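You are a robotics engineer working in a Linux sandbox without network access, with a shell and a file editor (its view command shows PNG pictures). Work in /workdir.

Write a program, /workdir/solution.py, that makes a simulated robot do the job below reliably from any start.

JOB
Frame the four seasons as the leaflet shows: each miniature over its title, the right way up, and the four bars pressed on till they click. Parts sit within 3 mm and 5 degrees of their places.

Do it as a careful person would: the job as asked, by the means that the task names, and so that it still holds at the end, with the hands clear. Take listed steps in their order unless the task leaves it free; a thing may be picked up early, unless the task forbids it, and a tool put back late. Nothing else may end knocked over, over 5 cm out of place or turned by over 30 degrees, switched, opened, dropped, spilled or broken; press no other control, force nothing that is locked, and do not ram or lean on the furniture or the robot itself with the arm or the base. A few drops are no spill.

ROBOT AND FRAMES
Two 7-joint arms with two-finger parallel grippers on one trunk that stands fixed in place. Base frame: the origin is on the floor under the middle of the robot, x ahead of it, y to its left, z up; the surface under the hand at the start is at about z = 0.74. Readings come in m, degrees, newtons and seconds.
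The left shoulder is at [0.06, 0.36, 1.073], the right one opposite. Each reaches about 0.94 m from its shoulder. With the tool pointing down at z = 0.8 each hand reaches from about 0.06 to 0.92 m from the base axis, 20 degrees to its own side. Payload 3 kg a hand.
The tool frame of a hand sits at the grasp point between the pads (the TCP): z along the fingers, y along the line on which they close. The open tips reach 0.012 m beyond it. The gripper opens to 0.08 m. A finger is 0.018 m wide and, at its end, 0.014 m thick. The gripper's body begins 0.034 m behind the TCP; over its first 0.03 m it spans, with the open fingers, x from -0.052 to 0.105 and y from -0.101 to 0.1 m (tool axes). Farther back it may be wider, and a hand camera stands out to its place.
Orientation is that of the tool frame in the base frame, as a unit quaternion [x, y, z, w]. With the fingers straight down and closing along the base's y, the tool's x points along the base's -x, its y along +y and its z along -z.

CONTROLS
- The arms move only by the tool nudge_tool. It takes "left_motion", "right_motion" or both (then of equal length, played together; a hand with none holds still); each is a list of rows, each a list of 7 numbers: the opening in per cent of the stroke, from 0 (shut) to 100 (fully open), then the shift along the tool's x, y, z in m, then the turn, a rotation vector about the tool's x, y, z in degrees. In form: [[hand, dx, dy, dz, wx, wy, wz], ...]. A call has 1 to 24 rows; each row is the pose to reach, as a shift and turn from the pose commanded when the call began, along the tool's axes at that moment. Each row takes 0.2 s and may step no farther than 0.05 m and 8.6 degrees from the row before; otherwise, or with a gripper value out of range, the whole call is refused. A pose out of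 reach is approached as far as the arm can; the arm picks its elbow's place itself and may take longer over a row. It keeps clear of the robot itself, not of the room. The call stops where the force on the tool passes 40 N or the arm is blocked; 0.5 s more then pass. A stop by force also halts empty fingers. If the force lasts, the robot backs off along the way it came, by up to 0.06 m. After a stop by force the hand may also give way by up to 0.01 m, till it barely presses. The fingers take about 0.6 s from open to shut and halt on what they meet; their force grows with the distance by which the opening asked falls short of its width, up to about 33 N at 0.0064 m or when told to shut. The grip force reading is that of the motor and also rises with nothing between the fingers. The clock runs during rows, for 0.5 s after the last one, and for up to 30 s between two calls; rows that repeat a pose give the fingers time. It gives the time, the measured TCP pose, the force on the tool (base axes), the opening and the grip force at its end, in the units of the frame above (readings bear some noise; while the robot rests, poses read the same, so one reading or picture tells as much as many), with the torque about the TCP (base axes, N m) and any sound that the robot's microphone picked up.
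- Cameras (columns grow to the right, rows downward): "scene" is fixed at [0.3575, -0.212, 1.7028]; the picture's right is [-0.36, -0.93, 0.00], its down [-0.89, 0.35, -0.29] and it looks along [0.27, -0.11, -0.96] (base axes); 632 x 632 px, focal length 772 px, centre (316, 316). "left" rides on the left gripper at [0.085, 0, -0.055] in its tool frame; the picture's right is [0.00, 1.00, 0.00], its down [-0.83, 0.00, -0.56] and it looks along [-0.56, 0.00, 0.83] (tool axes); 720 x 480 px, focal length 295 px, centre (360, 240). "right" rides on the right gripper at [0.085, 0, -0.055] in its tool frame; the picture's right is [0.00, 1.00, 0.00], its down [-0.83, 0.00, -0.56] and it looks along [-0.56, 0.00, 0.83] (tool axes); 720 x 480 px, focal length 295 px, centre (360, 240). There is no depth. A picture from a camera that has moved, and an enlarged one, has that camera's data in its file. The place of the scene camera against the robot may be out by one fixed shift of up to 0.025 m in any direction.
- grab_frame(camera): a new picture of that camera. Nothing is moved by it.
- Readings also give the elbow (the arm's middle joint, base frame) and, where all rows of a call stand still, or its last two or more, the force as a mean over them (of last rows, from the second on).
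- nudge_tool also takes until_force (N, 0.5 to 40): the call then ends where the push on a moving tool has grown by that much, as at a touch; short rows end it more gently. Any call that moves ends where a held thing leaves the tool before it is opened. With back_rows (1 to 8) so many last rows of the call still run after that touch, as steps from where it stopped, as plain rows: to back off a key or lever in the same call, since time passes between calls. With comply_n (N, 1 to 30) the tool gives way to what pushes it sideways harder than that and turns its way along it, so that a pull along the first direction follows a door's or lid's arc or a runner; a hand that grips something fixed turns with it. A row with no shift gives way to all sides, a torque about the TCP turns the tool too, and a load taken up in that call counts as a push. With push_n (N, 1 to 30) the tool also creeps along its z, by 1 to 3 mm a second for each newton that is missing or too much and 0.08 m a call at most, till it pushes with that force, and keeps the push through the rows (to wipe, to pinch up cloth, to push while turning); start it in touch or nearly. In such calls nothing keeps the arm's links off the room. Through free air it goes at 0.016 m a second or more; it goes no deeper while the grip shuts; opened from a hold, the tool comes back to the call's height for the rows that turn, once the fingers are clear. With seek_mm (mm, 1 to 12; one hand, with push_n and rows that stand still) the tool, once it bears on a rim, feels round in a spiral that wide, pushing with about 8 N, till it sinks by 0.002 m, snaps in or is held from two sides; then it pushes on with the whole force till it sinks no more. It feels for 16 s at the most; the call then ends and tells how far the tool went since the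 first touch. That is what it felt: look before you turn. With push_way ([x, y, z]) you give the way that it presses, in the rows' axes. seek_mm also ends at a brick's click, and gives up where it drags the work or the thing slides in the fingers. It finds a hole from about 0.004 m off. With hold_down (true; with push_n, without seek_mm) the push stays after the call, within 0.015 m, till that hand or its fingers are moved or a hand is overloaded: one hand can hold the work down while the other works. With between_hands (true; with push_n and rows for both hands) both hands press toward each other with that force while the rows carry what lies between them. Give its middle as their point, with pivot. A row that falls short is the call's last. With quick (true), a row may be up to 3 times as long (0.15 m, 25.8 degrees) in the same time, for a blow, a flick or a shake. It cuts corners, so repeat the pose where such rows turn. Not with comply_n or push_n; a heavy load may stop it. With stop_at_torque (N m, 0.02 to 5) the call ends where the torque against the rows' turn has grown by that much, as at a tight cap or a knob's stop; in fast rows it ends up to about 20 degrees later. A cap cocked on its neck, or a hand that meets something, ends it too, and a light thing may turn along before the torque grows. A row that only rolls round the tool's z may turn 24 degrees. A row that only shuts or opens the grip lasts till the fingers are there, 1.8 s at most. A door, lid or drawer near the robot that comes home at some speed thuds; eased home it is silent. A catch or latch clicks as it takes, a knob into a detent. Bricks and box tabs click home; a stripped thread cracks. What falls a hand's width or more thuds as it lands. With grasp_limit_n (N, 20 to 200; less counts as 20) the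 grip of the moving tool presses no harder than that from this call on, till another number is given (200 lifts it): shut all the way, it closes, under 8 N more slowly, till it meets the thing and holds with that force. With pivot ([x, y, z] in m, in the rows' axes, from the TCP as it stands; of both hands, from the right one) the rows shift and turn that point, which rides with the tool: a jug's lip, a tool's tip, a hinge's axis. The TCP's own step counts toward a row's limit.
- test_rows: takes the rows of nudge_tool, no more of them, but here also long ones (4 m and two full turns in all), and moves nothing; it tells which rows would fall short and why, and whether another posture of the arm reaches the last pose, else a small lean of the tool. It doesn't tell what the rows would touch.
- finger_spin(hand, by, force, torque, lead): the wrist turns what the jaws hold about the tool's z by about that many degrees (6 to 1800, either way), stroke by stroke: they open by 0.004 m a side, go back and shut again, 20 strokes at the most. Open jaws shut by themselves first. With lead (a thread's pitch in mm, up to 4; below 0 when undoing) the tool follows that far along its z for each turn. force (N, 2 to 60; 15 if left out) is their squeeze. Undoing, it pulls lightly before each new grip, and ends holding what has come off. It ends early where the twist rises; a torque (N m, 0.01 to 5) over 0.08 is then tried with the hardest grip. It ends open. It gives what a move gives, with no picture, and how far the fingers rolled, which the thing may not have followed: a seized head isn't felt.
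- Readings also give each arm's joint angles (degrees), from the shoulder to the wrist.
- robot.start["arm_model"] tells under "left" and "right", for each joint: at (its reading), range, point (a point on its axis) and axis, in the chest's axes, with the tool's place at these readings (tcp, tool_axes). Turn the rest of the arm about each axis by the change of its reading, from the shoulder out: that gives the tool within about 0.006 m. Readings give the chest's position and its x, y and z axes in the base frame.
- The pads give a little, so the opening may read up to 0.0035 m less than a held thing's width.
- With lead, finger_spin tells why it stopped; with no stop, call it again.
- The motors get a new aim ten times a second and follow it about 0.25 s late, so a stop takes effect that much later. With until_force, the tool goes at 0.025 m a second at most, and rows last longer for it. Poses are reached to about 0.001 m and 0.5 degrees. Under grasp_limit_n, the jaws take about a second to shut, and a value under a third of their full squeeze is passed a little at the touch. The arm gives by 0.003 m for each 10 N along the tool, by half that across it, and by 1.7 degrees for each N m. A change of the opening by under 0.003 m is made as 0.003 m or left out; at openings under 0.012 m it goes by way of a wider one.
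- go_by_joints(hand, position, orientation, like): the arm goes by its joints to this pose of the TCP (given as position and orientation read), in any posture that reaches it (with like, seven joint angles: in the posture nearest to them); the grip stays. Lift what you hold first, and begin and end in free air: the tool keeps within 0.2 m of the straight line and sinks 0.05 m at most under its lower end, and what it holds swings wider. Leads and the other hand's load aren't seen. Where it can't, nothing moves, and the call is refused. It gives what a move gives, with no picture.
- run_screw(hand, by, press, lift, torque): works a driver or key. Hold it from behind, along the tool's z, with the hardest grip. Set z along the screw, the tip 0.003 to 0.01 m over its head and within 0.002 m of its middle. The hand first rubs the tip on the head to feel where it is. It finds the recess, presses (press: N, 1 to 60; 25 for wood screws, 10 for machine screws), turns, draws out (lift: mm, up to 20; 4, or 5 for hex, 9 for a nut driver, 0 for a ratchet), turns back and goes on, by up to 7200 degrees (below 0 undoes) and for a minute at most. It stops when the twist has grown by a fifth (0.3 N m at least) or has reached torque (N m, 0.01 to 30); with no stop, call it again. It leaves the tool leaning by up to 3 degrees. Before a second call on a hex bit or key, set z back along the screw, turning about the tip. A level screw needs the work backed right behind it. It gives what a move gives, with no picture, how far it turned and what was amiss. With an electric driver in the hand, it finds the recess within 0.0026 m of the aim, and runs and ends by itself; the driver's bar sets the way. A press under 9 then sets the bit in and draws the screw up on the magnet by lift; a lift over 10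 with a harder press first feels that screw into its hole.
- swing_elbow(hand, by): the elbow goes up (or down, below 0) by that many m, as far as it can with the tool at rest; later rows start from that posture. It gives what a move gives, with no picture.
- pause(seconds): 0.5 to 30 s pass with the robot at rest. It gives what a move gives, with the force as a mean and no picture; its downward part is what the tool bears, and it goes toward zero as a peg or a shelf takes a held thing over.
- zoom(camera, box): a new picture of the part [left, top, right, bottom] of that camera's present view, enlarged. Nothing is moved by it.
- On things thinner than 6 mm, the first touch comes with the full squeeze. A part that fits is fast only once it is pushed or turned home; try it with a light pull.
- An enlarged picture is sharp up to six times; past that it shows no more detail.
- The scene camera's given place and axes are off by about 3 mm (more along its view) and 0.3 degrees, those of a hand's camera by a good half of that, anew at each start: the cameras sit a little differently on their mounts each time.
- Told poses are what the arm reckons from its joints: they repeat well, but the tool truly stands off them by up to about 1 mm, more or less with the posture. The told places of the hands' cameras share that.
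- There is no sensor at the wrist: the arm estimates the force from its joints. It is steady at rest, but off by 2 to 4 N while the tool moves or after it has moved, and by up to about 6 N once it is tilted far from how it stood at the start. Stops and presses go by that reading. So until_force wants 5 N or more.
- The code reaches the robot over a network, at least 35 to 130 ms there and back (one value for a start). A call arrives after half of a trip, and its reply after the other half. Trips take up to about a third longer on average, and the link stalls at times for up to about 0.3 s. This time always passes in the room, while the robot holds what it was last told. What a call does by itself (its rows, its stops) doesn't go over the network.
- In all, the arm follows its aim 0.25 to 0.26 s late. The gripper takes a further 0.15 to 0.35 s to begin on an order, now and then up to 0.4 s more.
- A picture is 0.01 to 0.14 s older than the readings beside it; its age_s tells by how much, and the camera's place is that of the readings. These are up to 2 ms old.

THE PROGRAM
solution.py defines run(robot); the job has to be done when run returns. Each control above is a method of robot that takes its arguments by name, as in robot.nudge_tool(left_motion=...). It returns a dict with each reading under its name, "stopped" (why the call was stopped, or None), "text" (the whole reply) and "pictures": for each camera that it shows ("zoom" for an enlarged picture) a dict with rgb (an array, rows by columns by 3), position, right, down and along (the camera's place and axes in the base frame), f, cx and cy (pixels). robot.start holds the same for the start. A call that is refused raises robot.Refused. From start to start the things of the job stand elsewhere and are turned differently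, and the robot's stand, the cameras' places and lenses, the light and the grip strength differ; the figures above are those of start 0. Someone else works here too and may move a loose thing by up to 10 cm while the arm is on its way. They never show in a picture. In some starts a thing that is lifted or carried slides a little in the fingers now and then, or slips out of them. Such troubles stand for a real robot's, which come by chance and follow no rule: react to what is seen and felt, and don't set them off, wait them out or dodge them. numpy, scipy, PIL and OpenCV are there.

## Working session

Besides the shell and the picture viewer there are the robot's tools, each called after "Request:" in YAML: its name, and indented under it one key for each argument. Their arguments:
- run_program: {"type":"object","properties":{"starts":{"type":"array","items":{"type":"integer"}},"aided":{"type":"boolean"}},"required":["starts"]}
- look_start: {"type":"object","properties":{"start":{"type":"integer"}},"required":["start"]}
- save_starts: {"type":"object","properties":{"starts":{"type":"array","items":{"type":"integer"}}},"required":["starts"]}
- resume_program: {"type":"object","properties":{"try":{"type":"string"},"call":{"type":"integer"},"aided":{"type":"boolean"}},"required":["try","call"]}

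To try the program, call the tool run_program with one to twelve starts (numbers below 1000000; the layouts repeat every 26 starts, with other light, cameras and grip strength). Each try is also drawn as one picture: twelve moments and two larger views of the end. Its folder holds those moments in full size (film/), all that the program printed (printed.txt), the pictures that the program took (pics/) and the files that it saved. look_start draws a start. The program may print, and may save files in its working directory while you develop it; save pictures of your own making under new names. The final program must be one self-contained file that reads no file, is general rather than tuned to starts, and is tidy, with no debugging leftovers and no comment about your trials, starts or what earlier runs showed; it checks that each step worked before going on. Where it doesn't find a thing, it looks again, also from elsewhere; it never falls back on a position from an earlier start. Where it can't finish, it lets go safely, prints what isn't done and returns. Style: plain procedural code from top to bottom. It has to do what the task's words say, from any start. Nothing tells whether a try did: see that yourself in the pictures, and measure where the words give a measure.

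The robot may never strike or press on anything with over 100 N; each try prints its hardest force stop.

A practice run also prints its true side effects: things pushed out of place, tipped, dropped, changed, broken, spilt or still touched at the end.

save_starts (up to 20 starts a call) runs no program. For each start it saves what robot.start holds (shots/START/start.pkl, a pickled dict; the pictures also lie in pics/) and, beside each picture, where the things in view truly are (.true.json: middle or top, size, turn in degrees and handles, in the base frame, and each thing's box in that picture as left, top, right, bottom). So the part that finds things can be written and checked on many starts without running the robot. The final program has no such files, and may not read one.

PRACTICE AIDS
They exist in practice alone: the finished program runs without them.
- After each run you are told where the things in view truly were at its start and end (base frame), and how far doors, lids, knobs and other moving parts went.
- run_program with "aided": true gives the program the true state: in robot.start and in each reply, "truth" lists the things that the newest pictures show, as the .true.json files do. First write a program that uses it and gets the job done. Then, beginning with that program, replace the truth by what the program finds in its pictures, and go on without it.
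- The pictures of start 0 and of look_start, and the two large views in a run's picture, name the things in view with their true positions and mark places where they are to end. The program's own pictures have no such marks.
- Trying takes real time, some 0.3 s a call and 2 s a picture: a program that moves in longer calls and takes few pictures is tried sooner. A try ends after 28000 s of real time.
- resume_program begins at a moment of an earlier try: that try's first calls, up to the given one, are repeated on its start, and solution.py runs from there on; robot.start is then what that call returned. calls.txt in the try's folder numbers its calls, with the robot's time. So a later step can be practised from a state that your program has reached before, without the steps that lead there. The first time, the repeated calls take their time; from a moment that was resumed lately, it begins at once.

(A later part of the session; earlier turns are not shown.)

Request:
run_program:
  starts: [1,2,3,4,5,6]

```text
start 1: the program ran to its end; ended at 554 s after 290 calls; force stops 0; side effects: none; picture: runs/021_start1/film.png
truly, at the start (base frame, m): frame backboard middle [0.58, -0.24, 0.752], turned -96.0 degrees; autumn miniature middle [0.476, -0.516, 0.748], turned 118.0 degrees; winter miniature middle [0.615, -0.471, 0.748], turned -45.0 degrees; spring miniature middle [0.714, -0.449, 0.748], turned -85.0 degrees; summer miniature middle [0.767, -0.361, 0.748], turned 95.0 degrees; long frame bar middle [0.735, -0.176, 0.752], turned 94.0 degrees; short frame bar middle [0.579, -0.084, 0.752], turned -94.0 degrees; long frame bar middle [0.789, -0.16, 0.752], turned 97.0 degrees; short frame bar middle [0.611, -0.001, 0.752], turned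 -89.0 degrees; rinsing grid middle [0.565, 0.062, 0.767], turned 90.0 degrees; yellow rinsing cup middle [0.565, 0.145, 0.762], turned 90.0 degrees; rinsing grid middle [0.653, 0.062, 0.767], turned 90.0 degrees; blue rinsing cup middle [0.653, 0.145, 0.762], turned 90.0 degrees; rinsing grid middle [0.741, 0.062, 0.767], turned 90.0 degrees; red rinsing cup middle [0.741, 0.145, 0.762], turned 90.0 degrees; brush washer base middle [0.625, 0.3, 0.758], turned -90.0 degrees
truly, at the end (base frame, m): frame backboard middle [0.58, -0.24, 0.752], turned -96.0 degrees; autumn miniature middle [0.552, -0.195, 0.762], turned -96.0 degrees; winter miniature middle [0.544, -0.279, 0.762], turned -96.0 degrees; spring miniature middle [0.624, -0.201, 0.762], turned -96.0 degrees; summer miniature middle [0.615, -0.287, 0.762], turned -96.0 degrees; long frame bar middle [0.493, -0.231, 0.766], turned 84.0 degrees; short frame bar middle [0.57, -0.343, 0.766], turned -96.0 degrees; long frame bar middle [0.668, -0.249, 0.766], turned 84.0 degrees; short frame bar middle [0.591, -0.138, 0.766], turned -96.0 degrees; red ringed brush middle [0.62, 0.433, 0.761], turned -90.0 degrees; yellow ringed brush middle [0.62, 0.464, 0.761], turned -90.0 degrees; brush washer base middle [0.625, 0.3, 0.758], turned -90.0 degrees; yellow rinsing cup middle [0.565, 0.145, 0.762], turned 90.0 degrees; brush rest middle [0.62, 0.51, 0.751], turned -90.0 degrees
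The four seasons are framed.
END filled [0, 1, 2, 3, 5, 4, 7, 6] elbow 0.207 cpu 59

start 2: the program ran to its end; ended at 405 s after 203 calls; force stops 0; side effects: none; picture: runs/021_start2/film.png
truly, at the start (base frame, m): frame backboard middle [0.627, -0.247, 0.752], turned 1.0 degrees; autumn miniature middle [0.598, -0.441, 0.748], turned -113.0 degrees; winter miniature middle [0.708, -0.467, 0.748], turned 62.0 degrees; spring miniature middle [0.805, -0.427, 0.748], turned -92.0 degrees; summer miniature middle [0.817, -0.52, 0.748], turned 21.0 degrees; long frame bar middle [0.833, -0.26, 0.752], turned -98.0 degrees; short frame bar middle [0.698, -0.089, 0.752], turned -81.0 degrees; long frame bar middle [0.904, -0.242, 0.752], turned -91.0 degrees; short frame bar middle [0.73, -0.027, 0.752], turned 85.0 degrees; rinsing grid middle [0.665, 0.062, 0.767], turned 90.0 degrees; yellow rinsing cup middle [0.665, 0.145, 0.762], turned 90.0 degrees; rinsing grid middle [0.753, 0.062, 0.767], turned 90.0 degrees; blue rinsing cup middle [0.753, 0.145, 0.762], turned 90.0 degrees; brush washer base middle [0.725, 0.3, 0.758], turned -90.0 degrees
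truly, at the end (base frame, m): frame backboard middle [0.627, -0.247, 0.752], turned 1.0 degrees; autumn miniature middle [0.598, -0.441, 0.748], turned -113.0 degrees; winter miniature middle [0.677, -0.36, 0.756], turned -2.0 degrees; spring miniature middle [0.583, -0.208, 0.762], turned 1.0 degrees; summer miniature middle [0.669, -0.207, 0.762], turned 1.0 degrees; long frame bar middle [0.833, -0.26, 0.752], turned -98.0 degrees; short frame bar middle [0.698, -0.089, 0.752], turned -81.0 degrees; long frame bar middle [0.904, -0.242, 0.752], turned -91.0 degrees; short frame bar middle [0.73, -0.027, 0.752], turned 85.0 degrees
Looking again: no winter is in sight.
Looking again: no winter is in sight.
Looking again: no winter is in sight.
Looking again: no winter is in sight.
Looking again: no winter is in sight.
Looking again: no winter is in sight.
Looking again: no winter is in sight.
Not done: winter, autumn, long bar, long bar, short bar, short bar.
END filled [0, 1] elbow 0.18 cpu 78

start 3: the program ran to its end; ended at 1355 s after 658 calls; force stops 1, the hardest at 40 N; side effects: none; picture: runs/021_start3/film.png
truly, at the start (base frame, m): frame backboard middle [0.601, -0.2, 0.752], turned 171.0 degrees; autumn miniature middle [0.624, -0.367, 0.748], turned -93.0 degrees; winter miniature middle [0.707, -0.474, 0.748], turned -39.0 degrees; spring miniature middle [0.762, -0.374, 0.748], turned 93.0 degrees; summer miniature middle [0.818, -0.468, 0.748], turned 86.0 degrees; long frame bar middle [0.8, -0.21, 0.752], turned -90.0 degrees; short frame bar middle [0.628, -0.029, 0.752], turned 90.0 degrees; long frame bar middle [0.838, -0.283, 0.752], turned -92.0 degrees; short frame bar middle [0.585, 0.031, 0.752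], turned -83.0 degrees; rinsing grid middle [0.615, 0.112, 0.767], turned 90.0 degrees; yellow rinsing cup middle [0.615, 0.195, 0.762], turned 90.0 degrees; rinsing grid middle [0.703, 0.112, 0.767], turned 90.0 degrees; blue rinsing cup middle [0.703, 0.195, 0.762], turned 90.0 degrees; rinsing grid middle [0.791, 0.112, 0.767], turned 90.0 degrees; red rinsing cup middle [0.791, 0.195, 0.762], turned 90.0 degrees; brush washer base middle [0.675, 0.35, 0.758], turned -90.0 degrees
truly, at the end (base frame, m): frame backboard middle [0.601, -0.201, 0.752], turned 170.0 degrees; autumn miniature middle [0.624, -0.367, 0.748], turned -93.0 degrees; winter miniature middle [0.565, -0.161, 0.762], turned 170.0 degrees; spring miniature middle [0.636, -0.246, 0.762], turned 169.0 degrees; summer miniature middle [0.551, -0.231, 0.762], turned 169.0 degrees; long frame bar middle [0.8, -0.21, 0.752], turned -90.0 degrees; short frame bar middle [0.628, -0.029, 0.752], turned 90.0 degrees; long frame bar middle [0.838, -0.283, 0.752], turned -92.0 degrees; short frame bar middle [0.585, 0.031, 0.752], turned -83.0 degrees; rinsing grid middle [0.615, 0.112, 0.767], turned 90.0 degrees; rinsing grid middle [0.703, 0.112, 0.767], turned 90.0 degrees; yellow rinsing cup middle [0.615, 0.195, 0.762], turned 90.0 degrees; rinsing grid middle [0.791, 0.112, 0.767], turned 90.0 degrees; blue rinsing cup middle [0.703, 0.195, 0.762], turned 90.0 degrees; red rinsing cup middle [0.791, 0.195, 0.762], turned 90.0 degrees; frame leaflet middle [0.98, -0.242, 0.873], turned -90.0 degrees
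! t 1335.2 set_opening recover None ['hardest press of base, trunk or arm so far: 62 N']
! t 1336.6 set_opening let_go None ['hardest press of base, trunk or arm so far: 62 N']
! t 1338.9 follow move None ['hardest press of base, trunk or arm so far: 62 N']
! t 1340.3 set_opening survey None ['hardest press of base, trunk or arm so far: 62 N']
! t 1344.0 follow travel None ['hardest press of base, trunk or arm so far: 62 N']
! t 1345.8 tuck_elbow survey None ['hardest press of base, trunk or arm so far: 62 N']
! t 1354.4 follow travel None ['hardest press of base, trunk or arm so far: 62 N']
Not done: winter, autumn, long bar, long bar, short bar, short bar.
END filled [0, 1] elbow 0.111 cpu 241

start 4: the program ran to its end; ended at 701 s after 365 calls; force stops 0; side effects: none; picture: runs/021_start4/film.png
truly, at the start (base frame, m): frame backboard middle [0.539, -0.22, 0.752], turned 30.0 degrees; autumn miniature middle [0.567, -0.431, 0.748], turned -172.0 degrees; winter miniature middle [0.662, -0.477, 0.748], turned 37.0 degrees; spring miniature middle [0.753, -0.401, 0.748], turned -98.0 degrees; summer miniature middle [0.837, -0.421, 0.748], turned 100.0 degrees; long frame bar middle [0.782, -0.207, 0.752], turned -79.0 degrees; short frame bar middle [0.713, -0.049, 0.752], turned -94.0 degrees; long frame bar middle [0.849, -0.214, 0.752], turned -90.0 degrees; short frame bar middle [0.739, 0.026, 0.752], turned -68.0 degrees; rinsing grid middle [0.615, 0.112, 0.767], turned 90.0 degrees; yellow rinsing cup middle [0.615, 0.195, 0.762], turned 90.0 degrees; rinsing grid middle [0.703, 0.112, 0.767], turned 90.0 degrees; blue rinsing cup middle [0.703, 0.195, 0.762], turned 90.0 degrees
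truly, at the end (base frame, m): frame backboard middle [0.539, -0.22, 0.752], turned 30.0 degrees; autumn miniature middle [0.518, -0.27, 0.762], turned 30.0 degrees; winter miniature middle [0.593, -0.228, 0.762], turned 30.0 degrees; spring miniature middle [0.482, -0.208, 0.762], turned 30.0 degrees; summer miniature middle [0.557, -0.165, 0.762], turned 30.0 degrees; long frame bar middle [0.496, -0.144, 0.766], turned 30.0 degrees; short frame bar middle [0.45, -0.271, 0.766], turned 30.0 degrees; long frame bar middle [0.583, -0.297, 0.766], turned -151.0 degrees; short frame bar middle [0.629, -0.169, 0.766], turned 30.0 degrees; yellow rinsing cup middle [0.615, 0.195, 0.762], turned 90.0 degrees; brush washer base middle [0.675, 0.35, 0.758], turned -90.0 degrees; red ringed brush middle [0.67, 0.483, 0.761], turned -90.0 degrees; yellow ringed brush middle [0.67, 0.514, 0.761], turned -90.0 degrees
Looking again: the spring is no longer where it was.
Looking again: the spring is no longer where it was.
The four seasons are framed.
END filled [0, 1, 2, 3, 4, 5, 6, 7] elbow 0.152 cpu 90

start 5: the program ran to its end; ended at 703 s after 337 calls; force stops 0; side effects: none; picture: runs/021_start5/film.png
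truly, at the start (base frame, m): frame backboard middle [0.671, -0.227, 0.752], turned -90.0 degrees; autumn miniature middle [0.508, -0.226, 0.748], turned 113.0 degrees; winter miniature middle [0.503, -0.43, 0.748], turned -114.0 degrees; spring miniature middle [0.719, -0.435, 0.748], turned 5.0 degrees; summer miniature middle [0.812, -0.444, 0.748], turned 89.0 degrees; long frame bar middle [0.81, -0.209, 0.752], turned -93.0 degrees; short frame bar middle [0.681, -0.079, 0.752], turned -90.0 degrees; long frame bar middle [0.853, -0.21, 0.752], turned -90.0 degrees; short frame bar middle [0.711, -0.03, 0.752], turned -98.0 degrees; rinsing grid middle [0.615, 0.112, 0.767], turned 90.0 degrees; rinsing grid middle [0.703, 0.112, 0.767], turned 90.0 degrees; yellow rinsing cup middle [0.615, 0.195, 0.762], turned 90.0 degrees; blue rinsing cup middle [0.703, 0.195, 0.762], turned 90.0 degrees; rinsing grid middle [0.791, 0.112, 0.767], turned 90.0 degrees; red rinsing cup middle [0.791, 0.195, 0.762], turned 90.0 degrees
truly, at the end (base frame, m): frame backboard middle [0.671, -0.227, 0.752], turned -90.0 degrees; autumn miniature middle [0.638, -0.184, 0.762], turned -90.0 degrees; winter miniature middle [0.639, -0.27, 0.762], turned -90.0 degrees; spring miniature middle [0.71, -0.184, 0.762], turned -90.0 degrees; summer miniature middle [0.711, -0.27, 0.762], turned -90.0 degrees; long frame bar middle [0.583, -0.227, 0.766], turned -90.0 degrees; short frame bar middle [0.681, -0.079, 0.752], turned -90.0 degrees; long frame bar middle [0.853, -0.21, 0.752], turned -90.0 degrees; short frame bar middle [0.711, -0.03, 0.752], turned -98.0 degrees; rinsing grid middle [0.703, 0.112, 0.767], turned 90.0 degrees; rinsing grid middle [0.791, 0.112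, 0.767], turned 90.0 degrees; rinsing grid middle [0.615, 0.112, 0.767], turned 90.0 degrees; blue rinsing cup middle [0.703, 0.195, 0.762], turned 90.0 degrees; red rinsing cup middle [0.791, 0.195, 0.762], turned 90.0 degrees; yellow rinsing cup middle [0.615, 0.195, 0.762], turned 90.0 degrees; black thumb nut middle [0.82, 0.265, 0.748], turned 90.0 degrees
Looking again: the long bar is no longer where it was.
Looking again: there is no way to take hold of the long bar.
Looking again: the long bar is no longer where it was.
Looking again: the long bar is no longer where it was.
Looking again: there is no way to take hold of the long bar.
Looking again: there is no way to take hold of the long bar.
Looking again: the short bar is no longer where it was.
Not done: long bar, short bar, short bar.
END filled [0, 1, 2, 3, 5] elbow 0.17 cpu 109

start 6: the program ran to its end; ended at 298 s after 148 calls; force stops 0; side effects: none; picture: runs/021_start6/film.png
truly, at the start (base frame, m): frame backboard middle [0.663, -0.199, 0.752], turned -94.0 degrees; autumn miniature middle [0.547, -0.411, 0.748], turned -75.0 degrees; winter miniature middle [0.666, -0.391, 0.748], turned 38.0 degrees; spring miniature middle [0.773, -0.474, 0.748], turned 33.0 degrees; summer miniature middle [0.818, -0.383, 0.748], turned 88.0 degrees; long frame bar middle [0.81, -0.202, 0.752], turned -92.0 degrees; short frame bar middle [0.723, -0.021, 0.752], turned -80.0 degrees; long frame bar middle [0.853, -0.191, 0.752], turned -94.0 degrees; short frame bar middle [0.722, 0.037, 0.752], turned -87.0 degrees; rinsing grid middle [0.615, 0.112, 0.767], turned 90.0 degrees; yellow rinsing cup middle [0.615, 0.195, 0.762], turned 90.0 degrees; rinsing grid middle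 [0.703, 0.112, 0.767], turned 90.0 degrees; blue rinsing cup middle [0.703, 0.195, 0.762], turned 90.0 degrees; rinsing grid middle [0.791, 0.112, 0.767], turned 90.0 degrees; red rinsing cup middle [0.791, 0.195, 0.762], turned 90.0 degrees; brush washer base middle [0.675, 0.35, 0.758], turned -90.0 degrees
truly, at the end (base frame, m): frame backboard middle [0.663, -0.199, 0.752], turned -94.0 degrees; autumn miniature middle [0.547, -0.411, 0.748], turned -75.0 degrees; winter miniature middle [0.666, -0.391, 0.748], turned 38.0 degrees; spring miniature middle [0.455, -0.401, 0.748], turned 76.0 degrees; summer miniature middle [0.699, -0.244, 0.762], turned -94.0 degrees; long frame bar middle [0.81, -0.202, 0.752], turned -92.0 degrees; short frame bar middle [0.723, -0.021, 0.752], turned -80.0 degrees; long frame bar middle [0.853, -0.191, 0.752], turned -94.0 degrees; short frame bar middle [0.722, 0.037, 0.752], turned -87.0 degrees; yellow rinsing cup middle [0.615, 0.195, 0.762], turned 90.0 degrees; brush washer base middle [0.675, 0.35, 0.758], turned -90.0 degrees; red ringed brush middle [0.67, 0.482, 0.761], turned -90.0 degrees; yellow ringed brush middle [0.67, 0.513, 0.761], turned -90.0 degrees
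! t 275.8 set_opening let_go None ['the right forearm leant on something, up to 8 N', 'hardest press of base, trunk or arm so far: 49 N']
! t 277.8 follow move stopped in row 4 (right hand): the arm was blocked; the commanded pose ['the right forearm leant on something, up to 47 N', 'hardest press of base, trunk or arm so far: 49 N']
! t 279.2 set_opening survey None ['hardest press of base, trunk or arm so far: 49 N']
! t 284.1 follow travel None ['hardest press of base, trunk or arm so far: 49 N']
! t 286.3 tuck_elbow survey None ['hardest press of base, trunk or arm so far: 49 N']
! t 296.7 follow travel None ['hardest press of base, trunk or arm so far: 49 N']
! t 298.2 follow travel None ['hardest press of base, trunk or arm so far: 49 N']
Not done: spring, winter, autumn, long bar, long bar, short bar, short bar.
END filled [0] elbow 0.107 cpu 44
```

```bash
cd /workdir && ls && ls dev dev/src && wc -l dev/src/* && cat dev/build.sh dev/resume.sh dev/sum.sh && cat dev/src/p1.py
```

```text
__pycache__
dev
pics
runs
shots
solution.py
start0
dev:
a.png
b.png
base.py
build.sh
geo.pkl
geo.py
hand.py
kin.py
last_debug.py
lay.py
m0.png
m1.png
m2.png
mont.py
o2.py
ortho.py
ov.py
resume.sh
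show.py
src
src_v020
sum.sh
t1.py
t10.py
t2.py
t3.py
t4.py
t5.py
t6.py
t7.py
t8.py
t9.py
tex.py
x1.py

dev/src:
dbg.py
p1.py
p2.py
p3.py
p4.py
  114 dev/src/dbg.py
  168 dev/src/p1.py
  389 dev/src/p2.py
  388 dev/src/p3.py
  365 dev/src/p4.py
 1424 total
#!/bin/sh
cd /workdir/dev/src
if [ "$1" = final ]; then cat p1.py p2.py p3.py p4.py > ../../solution.py; else cat p1.py p2.py p3.py p4.py dbg.py > ../../solution.py; fi
python -m py_compile ../../solution.py && wc -l ../../solution.py
#!/bin/sh
# usage: resume.sh FOLDER CALL [extra-file]
cd /workdir; dev/build.sh >/dev/null
if [ -n "$3" ]; then cat $3 >> solution.py; echo "_RESUME = ('$1', $2, _extra)" >> solution.py; else echo "_RESUME = ('$1', $2, None)" >> solution.py; fi
#!/bin/sh
# usage: sum.sh FOLDER [pattern]
grep -E "${2:-next_move|LOW|PRESS|SEATED|Looking|heard: [^s]|left the tool|Trace|Error}" /workdir/runs/$1/log.txt | sed 's/ (right hand): the force on the tool changed by as much as//; s/  */ /g' | cut -c1-${3:-150}
"""Frames the four seasons with the right hand and its camera.

The parts are found in an overview picture and measured close up by fitting their edges.
A part that the upright hand cannot take is first moved to a free spot with a leaning grip.
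Poses are 4 x 4 matrices; a part's origin is the middle of its underside. Units: m, degrees, N.
"""
import contextlib
import functools
import itertools
from types import SimpleNamespace as Record

import cv2
import numpy as np
from scipy.spatial import cKDTree
from scipy.spatial.transform import Rotation

# ---------------------------------------------------------------- the kit

SEASONS = ("summer", "spring", "winter", "autumn")
SIZE = {season: np.array([0.068, 0.048, 0.016]) for season in SEASONS}
SIZE["long bar"] = np.array([0.224, 0.018, 0.024])
SIZE["short bar"] = np.array([0.157, 0.018, 0.024])
BOARD = np.array([0.224, 0.194, 0.014])
MAT = np.array([0.1868, 0.1568, 0.019])
WINDOW = np.array([0.0693, 0.0493])
PEGS = [(i * x, j * y) for x, y in ((0.070, 0.088), (0.103, 0.048)) for i in (-1, 1) for j in (-1, 1)]
PEG_TOP = 0.024
CHAMFER = 0.002
STRIPE_WIDTH, STRIPE_INSET = 0.004, 0.001
LEAFLET_LEAN = 35.0

# Kind and place on the board (x, y, turn), in the order of the leaflet's steps.
SEATS = (("summer", 0.043, 0.039, 0), ("spring", -0.043, 0.039, 0),
         ("winter", 0.043, -0.033, 0), ("autumn", -0.043, -0.033, 0),
         ("long bar", 0, 0.088, 0), ("long bar", 0, -0.088, 0),
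         ("short bar", -0.103, 0, 90), ("short bar", 0.103, 0, 90))

# Colours of sky, ground, crown and bush; then those of the other surfaces.
PAINT = {"spring": ((132, 125, 132), (103, 120, 63), (145, 100, 110), (125, 94, 103)),
         "summer": ((100, 130, 142), (62, 90, 33), (64, 100, 55), (45, 76, 62)),
         "autumn": ((92, 95, 120), (131, 96, 43), (140, 84, 38), (85, 42, 54)),
         "winter": ((74, 92, 122), (150, 150, 150), (72, 89, 118), (70, 86, 114))}
TRUNK_RGB, TABLE_RGB, WOOD_RGB = (160, 155, 140), (58, 68, 78), (125, 98, 62)
MAT_RGB, TITLE_RGB = (155, 148, 130), (110, 105, 92)

# ---------------------------------------------------------------- the robot

SHOULDER = np.array([0.06, -0.36, 1.073])
REACH = 0.708
YAW_RANGE = (-95, 195)
LENS = np.array([[0, -0.82679, -0.56251, 0.085], [1, 0, 0, 0], [0, -0.56251, 0.82679, -0.055], [0, 0, 0, 1]])
STROKE = 0.08
TIP = 0.012
APPROACH = 0.04
DOWN = np.diag([-1.0, 1.0, -1.0, 1.0])
HAND_BOXES = (((-0.022, -0.104, -0.110), (0.022, 0.104, -0.034)),   # body
              ((-0.055, -0.020, -0.085), (0.030, 0.020, -0.043)),   # box at its back
              ((0.078, -0.016, -0.084), (0.112, 0.016, -0.048)),    # camera
              ((-0.048, -0.048, -0.290), (0.048, 0.048, -0.110)))   # wrist

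# ---------------------------------------------------------------- the work place

TABLE_HEIGHT = 0.74
AREA = (0.24, 1.02, -0.70, 0.20)
CLUTTER_HEIGHT = 0.056
LEFT_REST = (0.40, 0.35, 1.08, 0, 0, 0)
OVERVIEWS = ((0.62, -0.24, 1.24, 0, 15, 0), (0.52, -0.20, 1.24, 0, 15, 0),
             (0.66, -0.30, 1.20, 0, 8, 0), (0.62, -0.12, 1.22, 20, 12, 0))
ELBOW_INWARD = (35, 17, -31, 71, 10, 109, 6)
OVERVIEW_BOX = (105, 0, 615, 340)
TURNING_SPOT = (0.50, -0.22)


class Trouble(Exception):
    """A step did not go as planned; the table has to be looked at anew."""


# ---------------------------------------------------------------- poses and boxes

def shift(x=0.0, y=0.0, z=0.0):
    pose = np.eye(4)
    pose[:3, 3] = x, y, z
    return pose


def twist(vector):
    """The pose with the given shift (first three) and rotation vector in degrees (last three)."""
    pose = shift(*vector[:3])
    pose[:3, :3] = Rotation.from_rotvec(vector[3:], degrees=True).as_matrix()
    return pose


def untwist(pose):
    return np.r_[pose[:3, 3], Rotation.from_matrix(pose[:3, :3]).as_rotvec(degrees=True)]


def turn(x=0.0, y=0.0, z=0.0):
    return twist([0, 0, 0, x, y, z])


def lying(x, y, z, yaw):
    return twist([x, y, z, 0, 0, yaw])


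def between(first, second):
    """The second pose as seen from the first."""
    return np.linalg.inv(first) @ second


def placed(pose, points):
    return np.asarray(points) @ pose[:3, :3].T + pose[:3, 3]


def local(pose, points):
    return (np.asarray(points) - pose[:3, 3]) @ pose[:3, :3]


def yaw_of(pose):
    return np.degrees(np.arctan2(pose[1, 0], pose[0, 0]))


def tilt_of(pose):
    return np.degrees(np.arccos(np.clip(pose[2, 2], -1, 1)))


def wrapped(angle, low=-180.0):
    return (angle - low) % 360 + low


def block(pose, size):
    """The box (pose, low corner, high corner) of a thing that stands on its origin."""
    return pose, np.array(size) * (-0.5, -0.5, 0), np.array(size) * (0.5, 0.5, 1)


def corners(box):
    return placed(box[0], list(itertools.product(*zip(box[1], box[2]))))


def hand_boxes(pose, opening):
    """Pads, fingers and the rest of the hand as boxes."""
    boxes = []
    for side in (-1, 1):
        for half, near, far, back, front in ((0.009, 0, 0.014, -0.005, TIP),
                                             (0.011, 0.006, 0.021, -0.015, -0.005),
                                             (0.012, 0.010, 0.027, -0.034, -0.015)):
            low, high = sorted(side * (opening / 2 + np.array([near, far])))
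            boxes.append(((-half, low, back), (half, high, front)))
    return [(pose, np.array(low), np.array(high)) for low, high in boxes + list(HAND_BOXES)]


def hidden(eye, points, boxes, margin=0.0):
    """Tells for each point whether one of the boxes lies between it and the eye."""
    blocked = np.zeros(len(points), bool)
    for pose, low, high in boxes:
        start = local(pose, eye)
        ray = local(pose, points) - start + 1e-9
        one, other = (low - margin - start) / ray, (high + margin - start) / ray
        enter, leave = np.minimum(one, other).max(1), np.maximum(one, other).min(1)
        blocked |= (enter < leave) & (enter > 0) & (enter < 1)
    return blocked


def gap_to(box, points):
    """How far the points lie outside the box (below 0: inside)."""
    inside = local(box[0], points)
    return np.maximum(box[1] - inside, inside - box[2]).max(-1)
```

```bash
cd /workdir && cat dev/src/p2.py
```

```text
# ---------------------------------------------------------------- pictures

def make_view(picture, screen):
    """A picture with its camera's told pose, its colour gradients and the boxes that screen it."""
    told = shift(*picture["position"])
    axes = np.column_stack([picture[name] for name in ("right", "down", "along")])
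    told[:3, :3] = Rotation.from_matrix(axes).as_matrix()
    rgb = np.asarray(picture["rgb"], np.float32)
    smooth = cv2.GaussianBlur(rgb, (0, 0), 0.7)
    slopes = [cv2.Sobel(smooth, cv2.CV_32F, dx, 1 - dx, scale=1 / 8) for dx in (1, 0)]
    return Record(rgb=rgb, slopes=slopes, told=told, f=picture["f"], screen=screen,
                  centre=np.array([picture["cx"], picture["cy"]]))


def project(view, camera, points):
    seen = local(camera, points)
    return view.centre + view.f * seen[..., :2] / np.maximum(seen[..., 2:], 1e-4)


def in_picture(view, pixels, margin=0.0):
    size = np.array(view.rgb.shape[1::-1])
    return ((pixels > margin) & (pixels < size - margin)).all(-1)


def sample(image, pixels):
    pixels = np.clip(pixels - 0.5, -10, 10000).astype(np.float32)
    return cv2.remap(image, pixels, None, cv2.INTER_CUBIC, borderMode=cv2.BORDER_REPLICATE)


def tones(rgb):
    """Brightness, warmth and greenness as logarithms: exposure and colour cast only add to them."""
    red, green, blue = np.moveaxis(np.log(np.maximum(np.asarray(rgb, np.float32), 0) + 8), -1, 0)
    return np.stack([(red + green + blue) / 3, red - blue, 1.5 * green - 0.75 * (red + blue)], -1)


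def plan_view(view, camera, area, height, cell):
    """The picture laid out on a level plane: columns along x, rows along y."""
    xs, ys = np.arange(area[0], area[1], cell), np.arange(area[2], area[3], cell)
    points = np.stack([*np.meshgrid(xs, ys), np.full((len(ys), len(xs)), height)], -1)
    pixels = project(view, camera, points)
    seen = in_picture(view, pixels)
    seen[seen] = ~hidden(camera[:3, 3], points[seen], view.screen, 0.002)
    blur = 0.4 * cell * view.f / max(camera[2, 3] - height, 0.05)
    rgb = sample(cv2.GaussianBlur(view.rgb, (0, 0), blur), pixels)
    if seen.any():
        rgb[~seen] = np.median(rgb[seen], axis=0)
    return Record(rgb=rgb, tones=tones(rgb), seen=seen, points=points, cell=cell)


# ---------------------------------------------------------------- finding things roughly

def canvas(size, rim, cell):
    """Coordinates, four to a cell, over a rectangle and a rim round it."""
    counts = np.round((np.array(size[:2]) + 2 * rim) / cell).astype(int) * 4
    return np.meshgrid(*[(np.arange(n) - (n - 1) / 2) * cell / 4 for n in counts])


def shrunk(rgb):
    small = cv2.resize(rgb, None, fx=0.25, fy=0.25, interpolation=cv2.INTER_AREA)
    return tones(cv2.GaussianBlur(small, (0, 0), 0.6))


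def miniature_pattern(season, cell, around):
    """The painting: birches left, a bush right, ground below; with a rim in the given colour."""
    x, y = canvas(SIZE[season], -0.001 if around is None else 0.005, cell)
    sky, ground, crown, bush = PAINT[season]
    rgb = np.full((*x.shape, 3), sky, np.float32)
    rgb[y < -0.011] = ground
    rgb[np.hypot((x - 0.019) / 0.011, (y + 0.005) / 0.008) < 1] = bush
    rgb[np.hypot((x + 0.0105) / 0.020, (y - 0.0065) / 0.0155) < 1] = crown
    for trunk in (-0.016, -0.0105, -0.005):
        rgb[(abs(x - trunk) < 0.0006) & (abs(y - 0.001) < 0.015)] = TRUNK_RGB
    if around is not None:
        rgb[(abs(x) > SIZE[season][0] / 2) | (abs(y) > SIZE[season][1] / 2)] = around
    return shrunk(rgb)


def board_pattern(cell, filled):
    """The board with its mat and titles, and with the parts of the filled seats."""
    x, y = canvas(BOARD, 0.006, cell)
    rgb = np.full((*x.shape, 3), TABLE_RGB, np.float32)
    rgb[(abs(x) < BOARD[0] / 2) & (abs(y) < BOARD[1] / 2)] = WOOD_RGB
    rgb[(abs(x) < MAT[0] / 2) & (abs(y) < MAT[1] / 2)] = MAT_RGB
    for seat, (kind, left, up, yaw) in enumerate(SEATS):
        half = SIZE[kind][1::-1] / 2 if yaw else SIZE[kind][:2] / 2
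        inside = (abs(x - left) < half[0]) & (abs(y - up) < half[1])
        if kind in SEASONS:
            rgb[inside] = np.mean(PAINT[kind], axis=0) if seat in filled else WOOD_RGB
            rgb[(abs(x - left) < 0.026) & (abs(y - up + 0.0325) < 0.0045)] = TITLE_RGB
        elif seat in filled:
            rgb[inside] = np.array(WOOD_RGB) * 0.55
    return shrunk(rgb)


def best_matches(plan, patterns, step, allowed):
    """For each pattern: the score, middle and turn of its best match where the middle is allowed."""
    rows, columns = plan.seen.shape
    side = int(np.hypot(rows, columns))
    best = {name: (-1.0, plan.points[0, 0], 0.0) for name in patterns}
    for yaw in np.arange(0, 180, step):
        warp = cv2.getRotationMatrix2D(((columns - 1) / 2, (rows - 1) / 2), yaw, 1)
        warp[:, 2] += (side - columns) / 2, (side - rows) / 2
        image = cv2.warpAffine(plan.tones, warp, (side, side), borderMode=cv2.BORDER_REPLICATE)
        mask = cv2.warpAffine(allowed.astype(np.uint8), warp, (side, side), flags=cv2.INTER_NEAREST)
        for (name, pattern), flip in itertools.product(patterns.items(), (0, 180)):
            height, width = pattern.shape[:2]
            left, top, wide, high = cv2.boundingRect(mask)
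            left, top = max(left - width // 2, 0), max(top - height // 2, 0)
            part = image[top:top + high + height - 1, left:left + wide + width - 1]
            if part.shape[0] < height or part.shape[1] < width:
                continue
            scores = cv2.matchTemplate(part, np.rot90(pattern, flip // 90).copy(), cv2.TM_CCOEFF_NORMED)
            scores *= mask[top + height // 2:, left + width // 2:][:len(scores), :scores.shape[1]]
            _, score, _, (column, row) = cv2.minMaxLoc(scores)
            if score > best[name][0]:
                middle = (left + column + (width - 1) / 2, top + row + (height - 1) / 2, 1)
                offset = cv2.invertAffineTransform(warp) @ middle * plan.cell
                best[name] = score, plan.points[0, 0] + (*offset, 0), yaw + flip
    return best


def find_stripes(plan, allowed):
    """Thin, straight gold lines on a dark ground, as (middle, turn, length)."""
    light = cv2.GaussianBlur(np.log(plan.rgb[..., :2].mean(-1).clip(0) + 8), (0, 0), 0.7)
    disc = cv2.getStructuringElement(cv2.MORPH_ELLIPSE, (int(0.013 / plan.cell) | 1,) * 2)
    ridge = cv2.morphologyEx(light, cv2.MORPH_TOPHAT, disc)
    warmth = cv2.GaussianBlur(plan.tones[..., 1], (0, 0), 1) - np.median(plan.tones[..., 1])
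    gold = (ridge > 0.25) & (warmth > 0.15) & allowed & plan.seen
    stripes = []
    lines = cv2.HoughLinesP(gold.astype(np.uint8), 1, np.pi / 360, int(0.06 / plan.cell),
                            minLineLength=0.10 / plan.cell, maxLineGap=0.003 / plan.cell)
    points, weights = plan.points[gold], ridge[gold]
    for line in [] if lines is None else lines[:, 0]:
        ends = plan.points[line[1], line[0]], plan.points[line[3], line[2]]
        middle, along = np.mean(ends, axis=0), (ends[1] - ends[0]) / np.linalg.norm(ends[1] - ends[0])
        for _ in range(3):
            near = np.flatnonzero(abs(np.cross(points - middle, along)[:, 2]) < 0.0025)
            near = near[np.argsort((points[near] - middle) @ along)]
            steps = (points[near] - middle) @ along
            runs = np.r_[0, np.cumsum(np.diff(steps) > 0.0045)]
            near = near[runs == runs[abs(steps).argmin()]]
            middle = np.average(points[near], axis=0, weights=weights[near])
            along = np.linalg.svd(points[near] - middle, full_matrices=False)[2][0]
        steps = (points[near] - middle) @ along
        middle = middle + along * (steps.min() + steps.max()) / 2
        if all(np.linalg.norm(middle - other[0]) > 0.008 for other in stripes):
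            stripes.append((middle, np.degrees(np.arctan2(along[1], along[0])), np.ptp(steps)))
    return stripes


def find_limits(plan, board):
    """The wall's y, the x of the leaflet's foot and of the table's front, and what is bare table."""
    warmth = cv2.GaussianBlur(plan.tones[..., 1], (0, 0), 1)
    on_board = local(board, plan.points)
    middle_strip = (abs(on_board[..., 0]) < 0.005) & (abs(on_board[..., 1]) < 0.06) & plan.seen
    table = np.quantile(warmth[plan.seen], 0.25)
    bare = (warmth < table + 0.4 * (np.median(warmth[middle_strip]) - table)) & plan.seen
    _, labels, stats, _ = cv2.connectedComponentsWithStats(bare.astype(np.uint8))
    bare = labels == 1 + stats[1:, cv2.CC_STAT_AREA].argmax()
    x, y = plan.points[..., 0], plan.points[..., 1]
    wall = np.median(np.where(bare, y, np.inf).min(0)[bare.sum(0) > 0.2 / plan.cell])
    across = (y[:, 0] > wall + 0.18) & (y[:, 0] < wall + 0.50)
    foot = np.quantile(np.where(bare, x, -np.inf).max(1)[across], 0.7)
    front = np.median(np.where(bare, x, np.inf).min(1)[across])
    return wall, foot, front, bare


# ---------------------------------------------------------------- measuring things exactly

# When an edge is sought, by the sine of the angle under which the side below it is seen.
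ALWAYS, SIDE_HIDDEN, SIDE_GLIMPSED, SIDE_SHOWN = (-1, 1), (-1, 0.01), (0.01, 0.5), (0.12, 1)

# How the colour changes outward across an edge.
ANY_CHANGE, LESS_BLUE, LESS_WARM, LESS_GOLD = (0, 0, 0), (0, 0, -1), (-0.7, 0, 0.7), (-0.7, -0.7, 0)

# How far a pose may be off its guess: shifts, then turns.
LYING_FLAT = (0.01, 0.01, 0.0005, 0.2, 0.2, 5)
PROPPED_MINIATURE = (0.02, 0.02, 0.02, 15, 15, 10)
PROPPED_BAR = (0.01, 0.01, 0.005, 0.3, 5, 5)
HELD_SQUARE = (0.005, 0.002, 0.004, 0.5, 4, 0.5)
IN_SEAT = (0.0006, 0.0006, 0.00001, 0.01, 0.01, 0.5)


def rectangle(pose, size, when, change, spacing=0.005, inward=False):
    """Edge marks round a rectangle, one a row: point, way along, way out, when seen, colour change."""
    marks = []
    for axis, side in itertools.product((0, 1), (-1, 1)):
        along, out = np.eye(3)[axis], np.eye(3)[1 - axis] * side
        count = max(int(size[axis] / spacing), 4 if size[axis] > 0.01 else 1)
        for step in ((np.arange(count) + 0.5) / count - 0.5) * (size[axis] - 0.003):
            point = along * step + out * size[1 - axis] / 2
            marks.append([*placed(pose, point), *pose[:3, :3] @ along,
                          *pose[:3, :3] @ (-out if inward else out), *when, *change])
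    return np.array(marks)


def top_marks(pose, kind, spacing=0.005):
    """The rim of a miniature's painting, or the sides of a bar's stripe."""
    length, width, height = SIZE[kind]
    if kind in SEASONS:
        return rectangle(pose @ shift(z=height), (length - 0.0002, width - 0.0002), ALWAYS, ANY_CHANGE, spacing)
    return rectangle(pose @ shift(z=height), (length, STRIPE_WIDTH), ALWAYS, LESS_GOLD, spacing)[:-2]


def part_marks(kind):
    size = SIZE[kind]
    if kind in SEASONS:
        sides = rectangle(shift(z=CHAMFER), size, SIDE_SHOWN, ANY_CHANGE)
        return np.vstack([top_marks(shift(), kind, 0.003), sides])
    sides = rectangle(shift(z=size[2]), size - 0.0003, SIDE_HIDDEN, ANY_CHANGE)
    return np.vstack([top_marks(shift(), kind), sides[sides[:, 3] != 0]])


def moved_marks(pose, marks):
    return np.hstack([placed(pose, marks[:, :3]), marks[:, 3:6] @ pose[:3, :3].T,
                      marks[:, 6:9] @ pose[:3, :3].T, marks[:, 9:]])


def seat_on_board(seat):
    _, x, y, yaw = SEATS[seat]
    return lying(x, y, BOARD[2], yaw)


def board_marks(filled):
    """The edges of the board, and those of the parts that lie in its seats at the given poses."""
    marks = [rectangle(shift(z=MAT[2]), MAT, ALWAYS, LESS_BLUE),
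             rectangle(shift(z=BOARD[2] - 0.0002), BOARD, SIDE_HIDDEN, LESS_WARM),
             rectangle(shift(z=BOARD[2] - 0.0002), BOARD - 0.0007, SIDE_GLIMPSED, LESS_GOLD)]
    for seat, (kind, x, y, _) in enumerate(SEATS):
        if seat in filled:
            marks.append(top_marks(filled[seat], kind))
        elif kind in SEASONS:
            marks.append(rectangle(shift(x, y, MAT[2]), WINDOW, SIDE_HIDDEN, LESS_BLUE, inward=True))
    return np.vstack(marks)


def find_edges(view, marks, pose, boxes, reach):
    """Searches across each visible mark for its edge; gives marks, edge pixels, normals, strengths."""
    camera = view.camera
    eye, points = camera[:3, 3], placed(pose, marks[:, :3])
    along, out = marks[:, 3:6] @ pose[:3, :3].T, marks[:, 6:9] @ pose[:3, :3].T
    facing = ((eye - points) * out).sum(1) / np.linalg.norm(eye - points, axis=1)
    due = (facing > marks[:, 9]) & (facing < marks[:, 10]) & in_picture(view, project(view, camera, points), 4)
    due &= ~hidden(eye, points, view.screen, 0.0015) & ~hidden(eye, points, boxes, 0.001)
    marks, points, along, out = marks[due], points[due], along[due], out[due]
    if not len(marks):
        return marks, np.zeros((0, 2)), np.zeros((0, 2)), np.zeros(0)
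    pixels = project(view, camera, points)
    tangent = project(view, camera, points + 0.001 * along) - pixels
    normal = tangent[:, ::-1] * (1, -1) / np.linalg.norm(tangent, axis=1, keepdims=True)
    normal *= np.sign(((project(view, camera, points + 0.001 * out) - pixels) * normal).sum(1))[:, None]
    radius = np.maximum(reach * view.f / np.linalg.norm(eye - points, axis=1), 2.0)
    steps = np.linspace(-1, 1, 49)
    probes = pixels[:, None] + (radius[:, None] * steps)[..., None] * normal[:, None]
    change = np.mean([sample(view.slopes[axis], probes + k * tangent[:, None]) * normal[:, axis, None, None]
                      for k in (-1.2, -0.6, 0, 0.6, 1.2) for axis in (0, 1)], axis=0) * 2
    strength = np.where(marks[:, 11:].any(1)[:, None], (change * marks[:, None, 11:]).sum(-1),
                        np.linalg.norm(change, axis=-1))
    peaks = (strength[:, 1:-1] >= strength[:, :-2]) & (strength[:, 1:-1] > strength[:, 2:])
    best = (np.where(peaks, strength[:, 1:-1], 0) * (1 - 0.6 * steps[1:-1] ** 2)).argmax(1)
    rows = np.arange(len(marks))
    before, at, after = (strength[rows, best + k] for k in range(3))
    offset = np.clip(0.5 * (after - before) / np.maximum(2 * at - before - after, 1e-6), -0.5, 0.5)
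    found = pixels + (radius * (steps[best + 1] + offset * (steps[1] - steps[0])))[:, None] * normal
    return marks, found, normal, np.where(peaks[rows, best], at, 0)


def misses(view, camera, pose, edges):
    """By how many pixels each mark misses its edge."""
    marks, found, normal, _ = edges
    return ((project(view, camera, placed(pose, marks[:, :3])) - found) * normal).sum(1)


def adjust(errors, values, spread, trust, tolerance):
    """Robust least squares; the values are expected to be near 0, within their spread."""
    for _ in range(5):
        now = errors(values)
        slopes = np.column_stack([(errors(values + step) - now) * 25 for step in np.diag(spread / 25)])
        weighted = slopes.T * trust / (1 + (now / tolerance) ** 2) ** 2
        values = values - spread * np.linalg.solve(weighted @ slopes + np.eye(len(values)),
                                                   weighted @ now + values / spread)
    return values


def trust_in(edges):
    return np.clip(edges[3] / 4 - 0.25, 0, 1)


def settle(view, marks, guess, spread, boxes, reach):
    """Moves the guessed pose onto the edges; gives the pose and the share of marks that agree."""
    values, spread = np.zeros(6), np.array(spread, float)
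    pixel = np.linalg.norm(view.camera[:3, 3] - guess[:3, 3]) / view.f
    for radius in [reach, reach] + [r for r in (0.004, 0.002, 0.001) if r < reach] + [0.0007]:
        edges = find_edges(view, marks, guess @ twist(values), boxes, radius)
        if len(edges[0]) < 15:
            return guess, 0.0
        values = adjust(lambda v: misses(view, view.camera, guess @ twist(v), edges), values, spread,
                        trust_in(edges), max(radius / pixel, 1.2))
    pose = guess @ twist(values)
    edges = find_edges(view, marks, pose, boxes, 0.0015)
    if len(edges[0]) < 15:
        return guess, 0.0
    agree = (abs(misses(view, view.camera, pose, edges)) < max(0.0004 / pixel, 0.8)) & (edges[3] > 2)
    lengthwise = abs(edges[0][:, 3:6] @ marks[0, 3:6]) > 0.7
    return pose, np.mean([agree[group].mean() for group in (lengthwise, ~lengthwise) if group.sum() > 3])


def fit(view, marks, guess, spread, boxes, reach):
    """The best pose from searches of growing width round the guess, with its quality."""
    results = []
    for width in (0.001, 0.002, 0.004, 0.008, 0.016):
        if width <= reach and all(quality < 0.93 for _, quality in results):
            results.append(settle(view, marks, guess, spread, boxes, width))
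    return max(results, key=lambda result: result[1])


def stripe_slide(view, kind, pose, boxes):
    """How far the bar lies along itself from the pose, by its stripe's ends; None if none is seen."""
    length, _, height = SIZE[kind]
    steps, across = np.arange(-150, 151) * 0.0001, np.arange(-12, 13) * 0.0005
    slides, weights = [], []
    for side in (-1, 1):
        x, y = np.meshgrid(side * (length / 2 - STRIPE_INSET + steps), across)
        points = placed(pose, np.stack([x, y, np.full_like(x, height)], -1))
        pixels = project(view, view.camera, points)
        colour = tones(sample(view.rgb, pixels))
        yellow = 0.75 * colour[..., 1] + colour[..., 2] / 3
        stripe = yellow[abs(across) < 0.0013].mean(0) - yellow[abs(across) > 0.0033].mean(0)
        drop = np.convolve(stripe, np.repeat([-1, 1], 30) / 30, "valid")
        end = drop.argmax() + 30
        seen = in_picture(view, pixels[12, end], 3)
        seen &= not hidden(view.camera[:3, 3], points[12, [end]], view.screen + boxes, 0.002).any()
        if seen and drop.max() > 0.3 * max(stripe[:end].mean(), 0.3) and 0 < drop.argmax() < len(drop) - 1:
            slides.append(side * steps[end])
            weights.append(np.sum((pixels[12, end + 5] - pixels[12, end - 5]) ** 2))
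    return np.average(slides, weights=weights) if slides else None


def fit_bar(view, kind, frame, offset, spread, boxes, reach, needs_end=True):
    """Finds a bar near frame @ offset by its sides and its stripe; gives the moved frame and the quality."""
    marks = moved_marks(offset, part_marks(kind))
    for width in (reach, 0.001):
        frame, quality = fit(view, marks, frame, spread, boxes, width)
        slide = stripe_slide(view, kind, frame @ offset, boxes)
        if slide is None:
            return frame, 0.0 if needs_end else quality
        frame = frame @ offset @ shift(slide) @ np.linalg.inv(offset)
    return frame, quality


def face_picture(view, rgb, pose, rim=0.0):
    """The painting of a miniature at this pose as seen straight on, a millimetre to a cell."""
    size = SIZE[SEASONS[0]]
    x, y = (grid[1::4, 1::4] + 0.001 / 8 for grid in canvas(size, rim - 0.001, 0.001))
    points = placed(pose, np.stack([x, y, np.full_like(x, size[2])], -1))
    return tones(sample(rgb, project(view, view.camera, points)))


def softened(view, pose):
    """The picture, blurred to about a millimetre at the pose."""
    return cv2.GaussianBlur(view.rgb, (0, 0), 0.0005 * view.f / np.linalg.norm((view.camera - pose)[:3, 3]))


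def detail(face):
    """The pattern of a face without its shading, scaled to unit contrast."""
    pattern = cv2.GaussianBlur(face, (0, 0), 0.7) - cv2.GaussianBlur(face, (0, 0), 5)
    return pattern / (pattern.std() + 1e-6)


def fit_face(view, face, frame, offset, spread, starts):
    """Finds a known painting near frame @ offset; gives the moved frame and the likeness."""
    rgb, wanted, candidates = softened(view, frame @ offset), detail(face), []
    for start in starts:
        around = detail(face_picture(view, rgb, frame @ twist(start) @ offset, 0.016))
        _, score, _, place = cv2.minMaxLoc(cv2.matchTemplate(around, wanted, cv2.TM_CCOEFF_NORMED))
        slide = offset @ shift(*(np.array(place) * 0.001 - 0.016)) @ np.linalg.inv(offset)
        candidates.append((score, untwist(twist(start) @ slide)))

    def errors(values):
        return (detail(face_picture(view, rgb, frame @ twist(values) @ offset)) - wanted).ravel()

    results = []
    for _, values in sorted(candidates, key=lambda candidate: -candidate[0])[:3]:
        for _ in range(3):
            values = adjust(errors, values, np.array(spread), 0.1, 3.0)
        results.append((frame @ twist(values), 1 - np.mean(errors(values) ** 2) / 2))
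    return max(results, key=lambda result: result[1])
```

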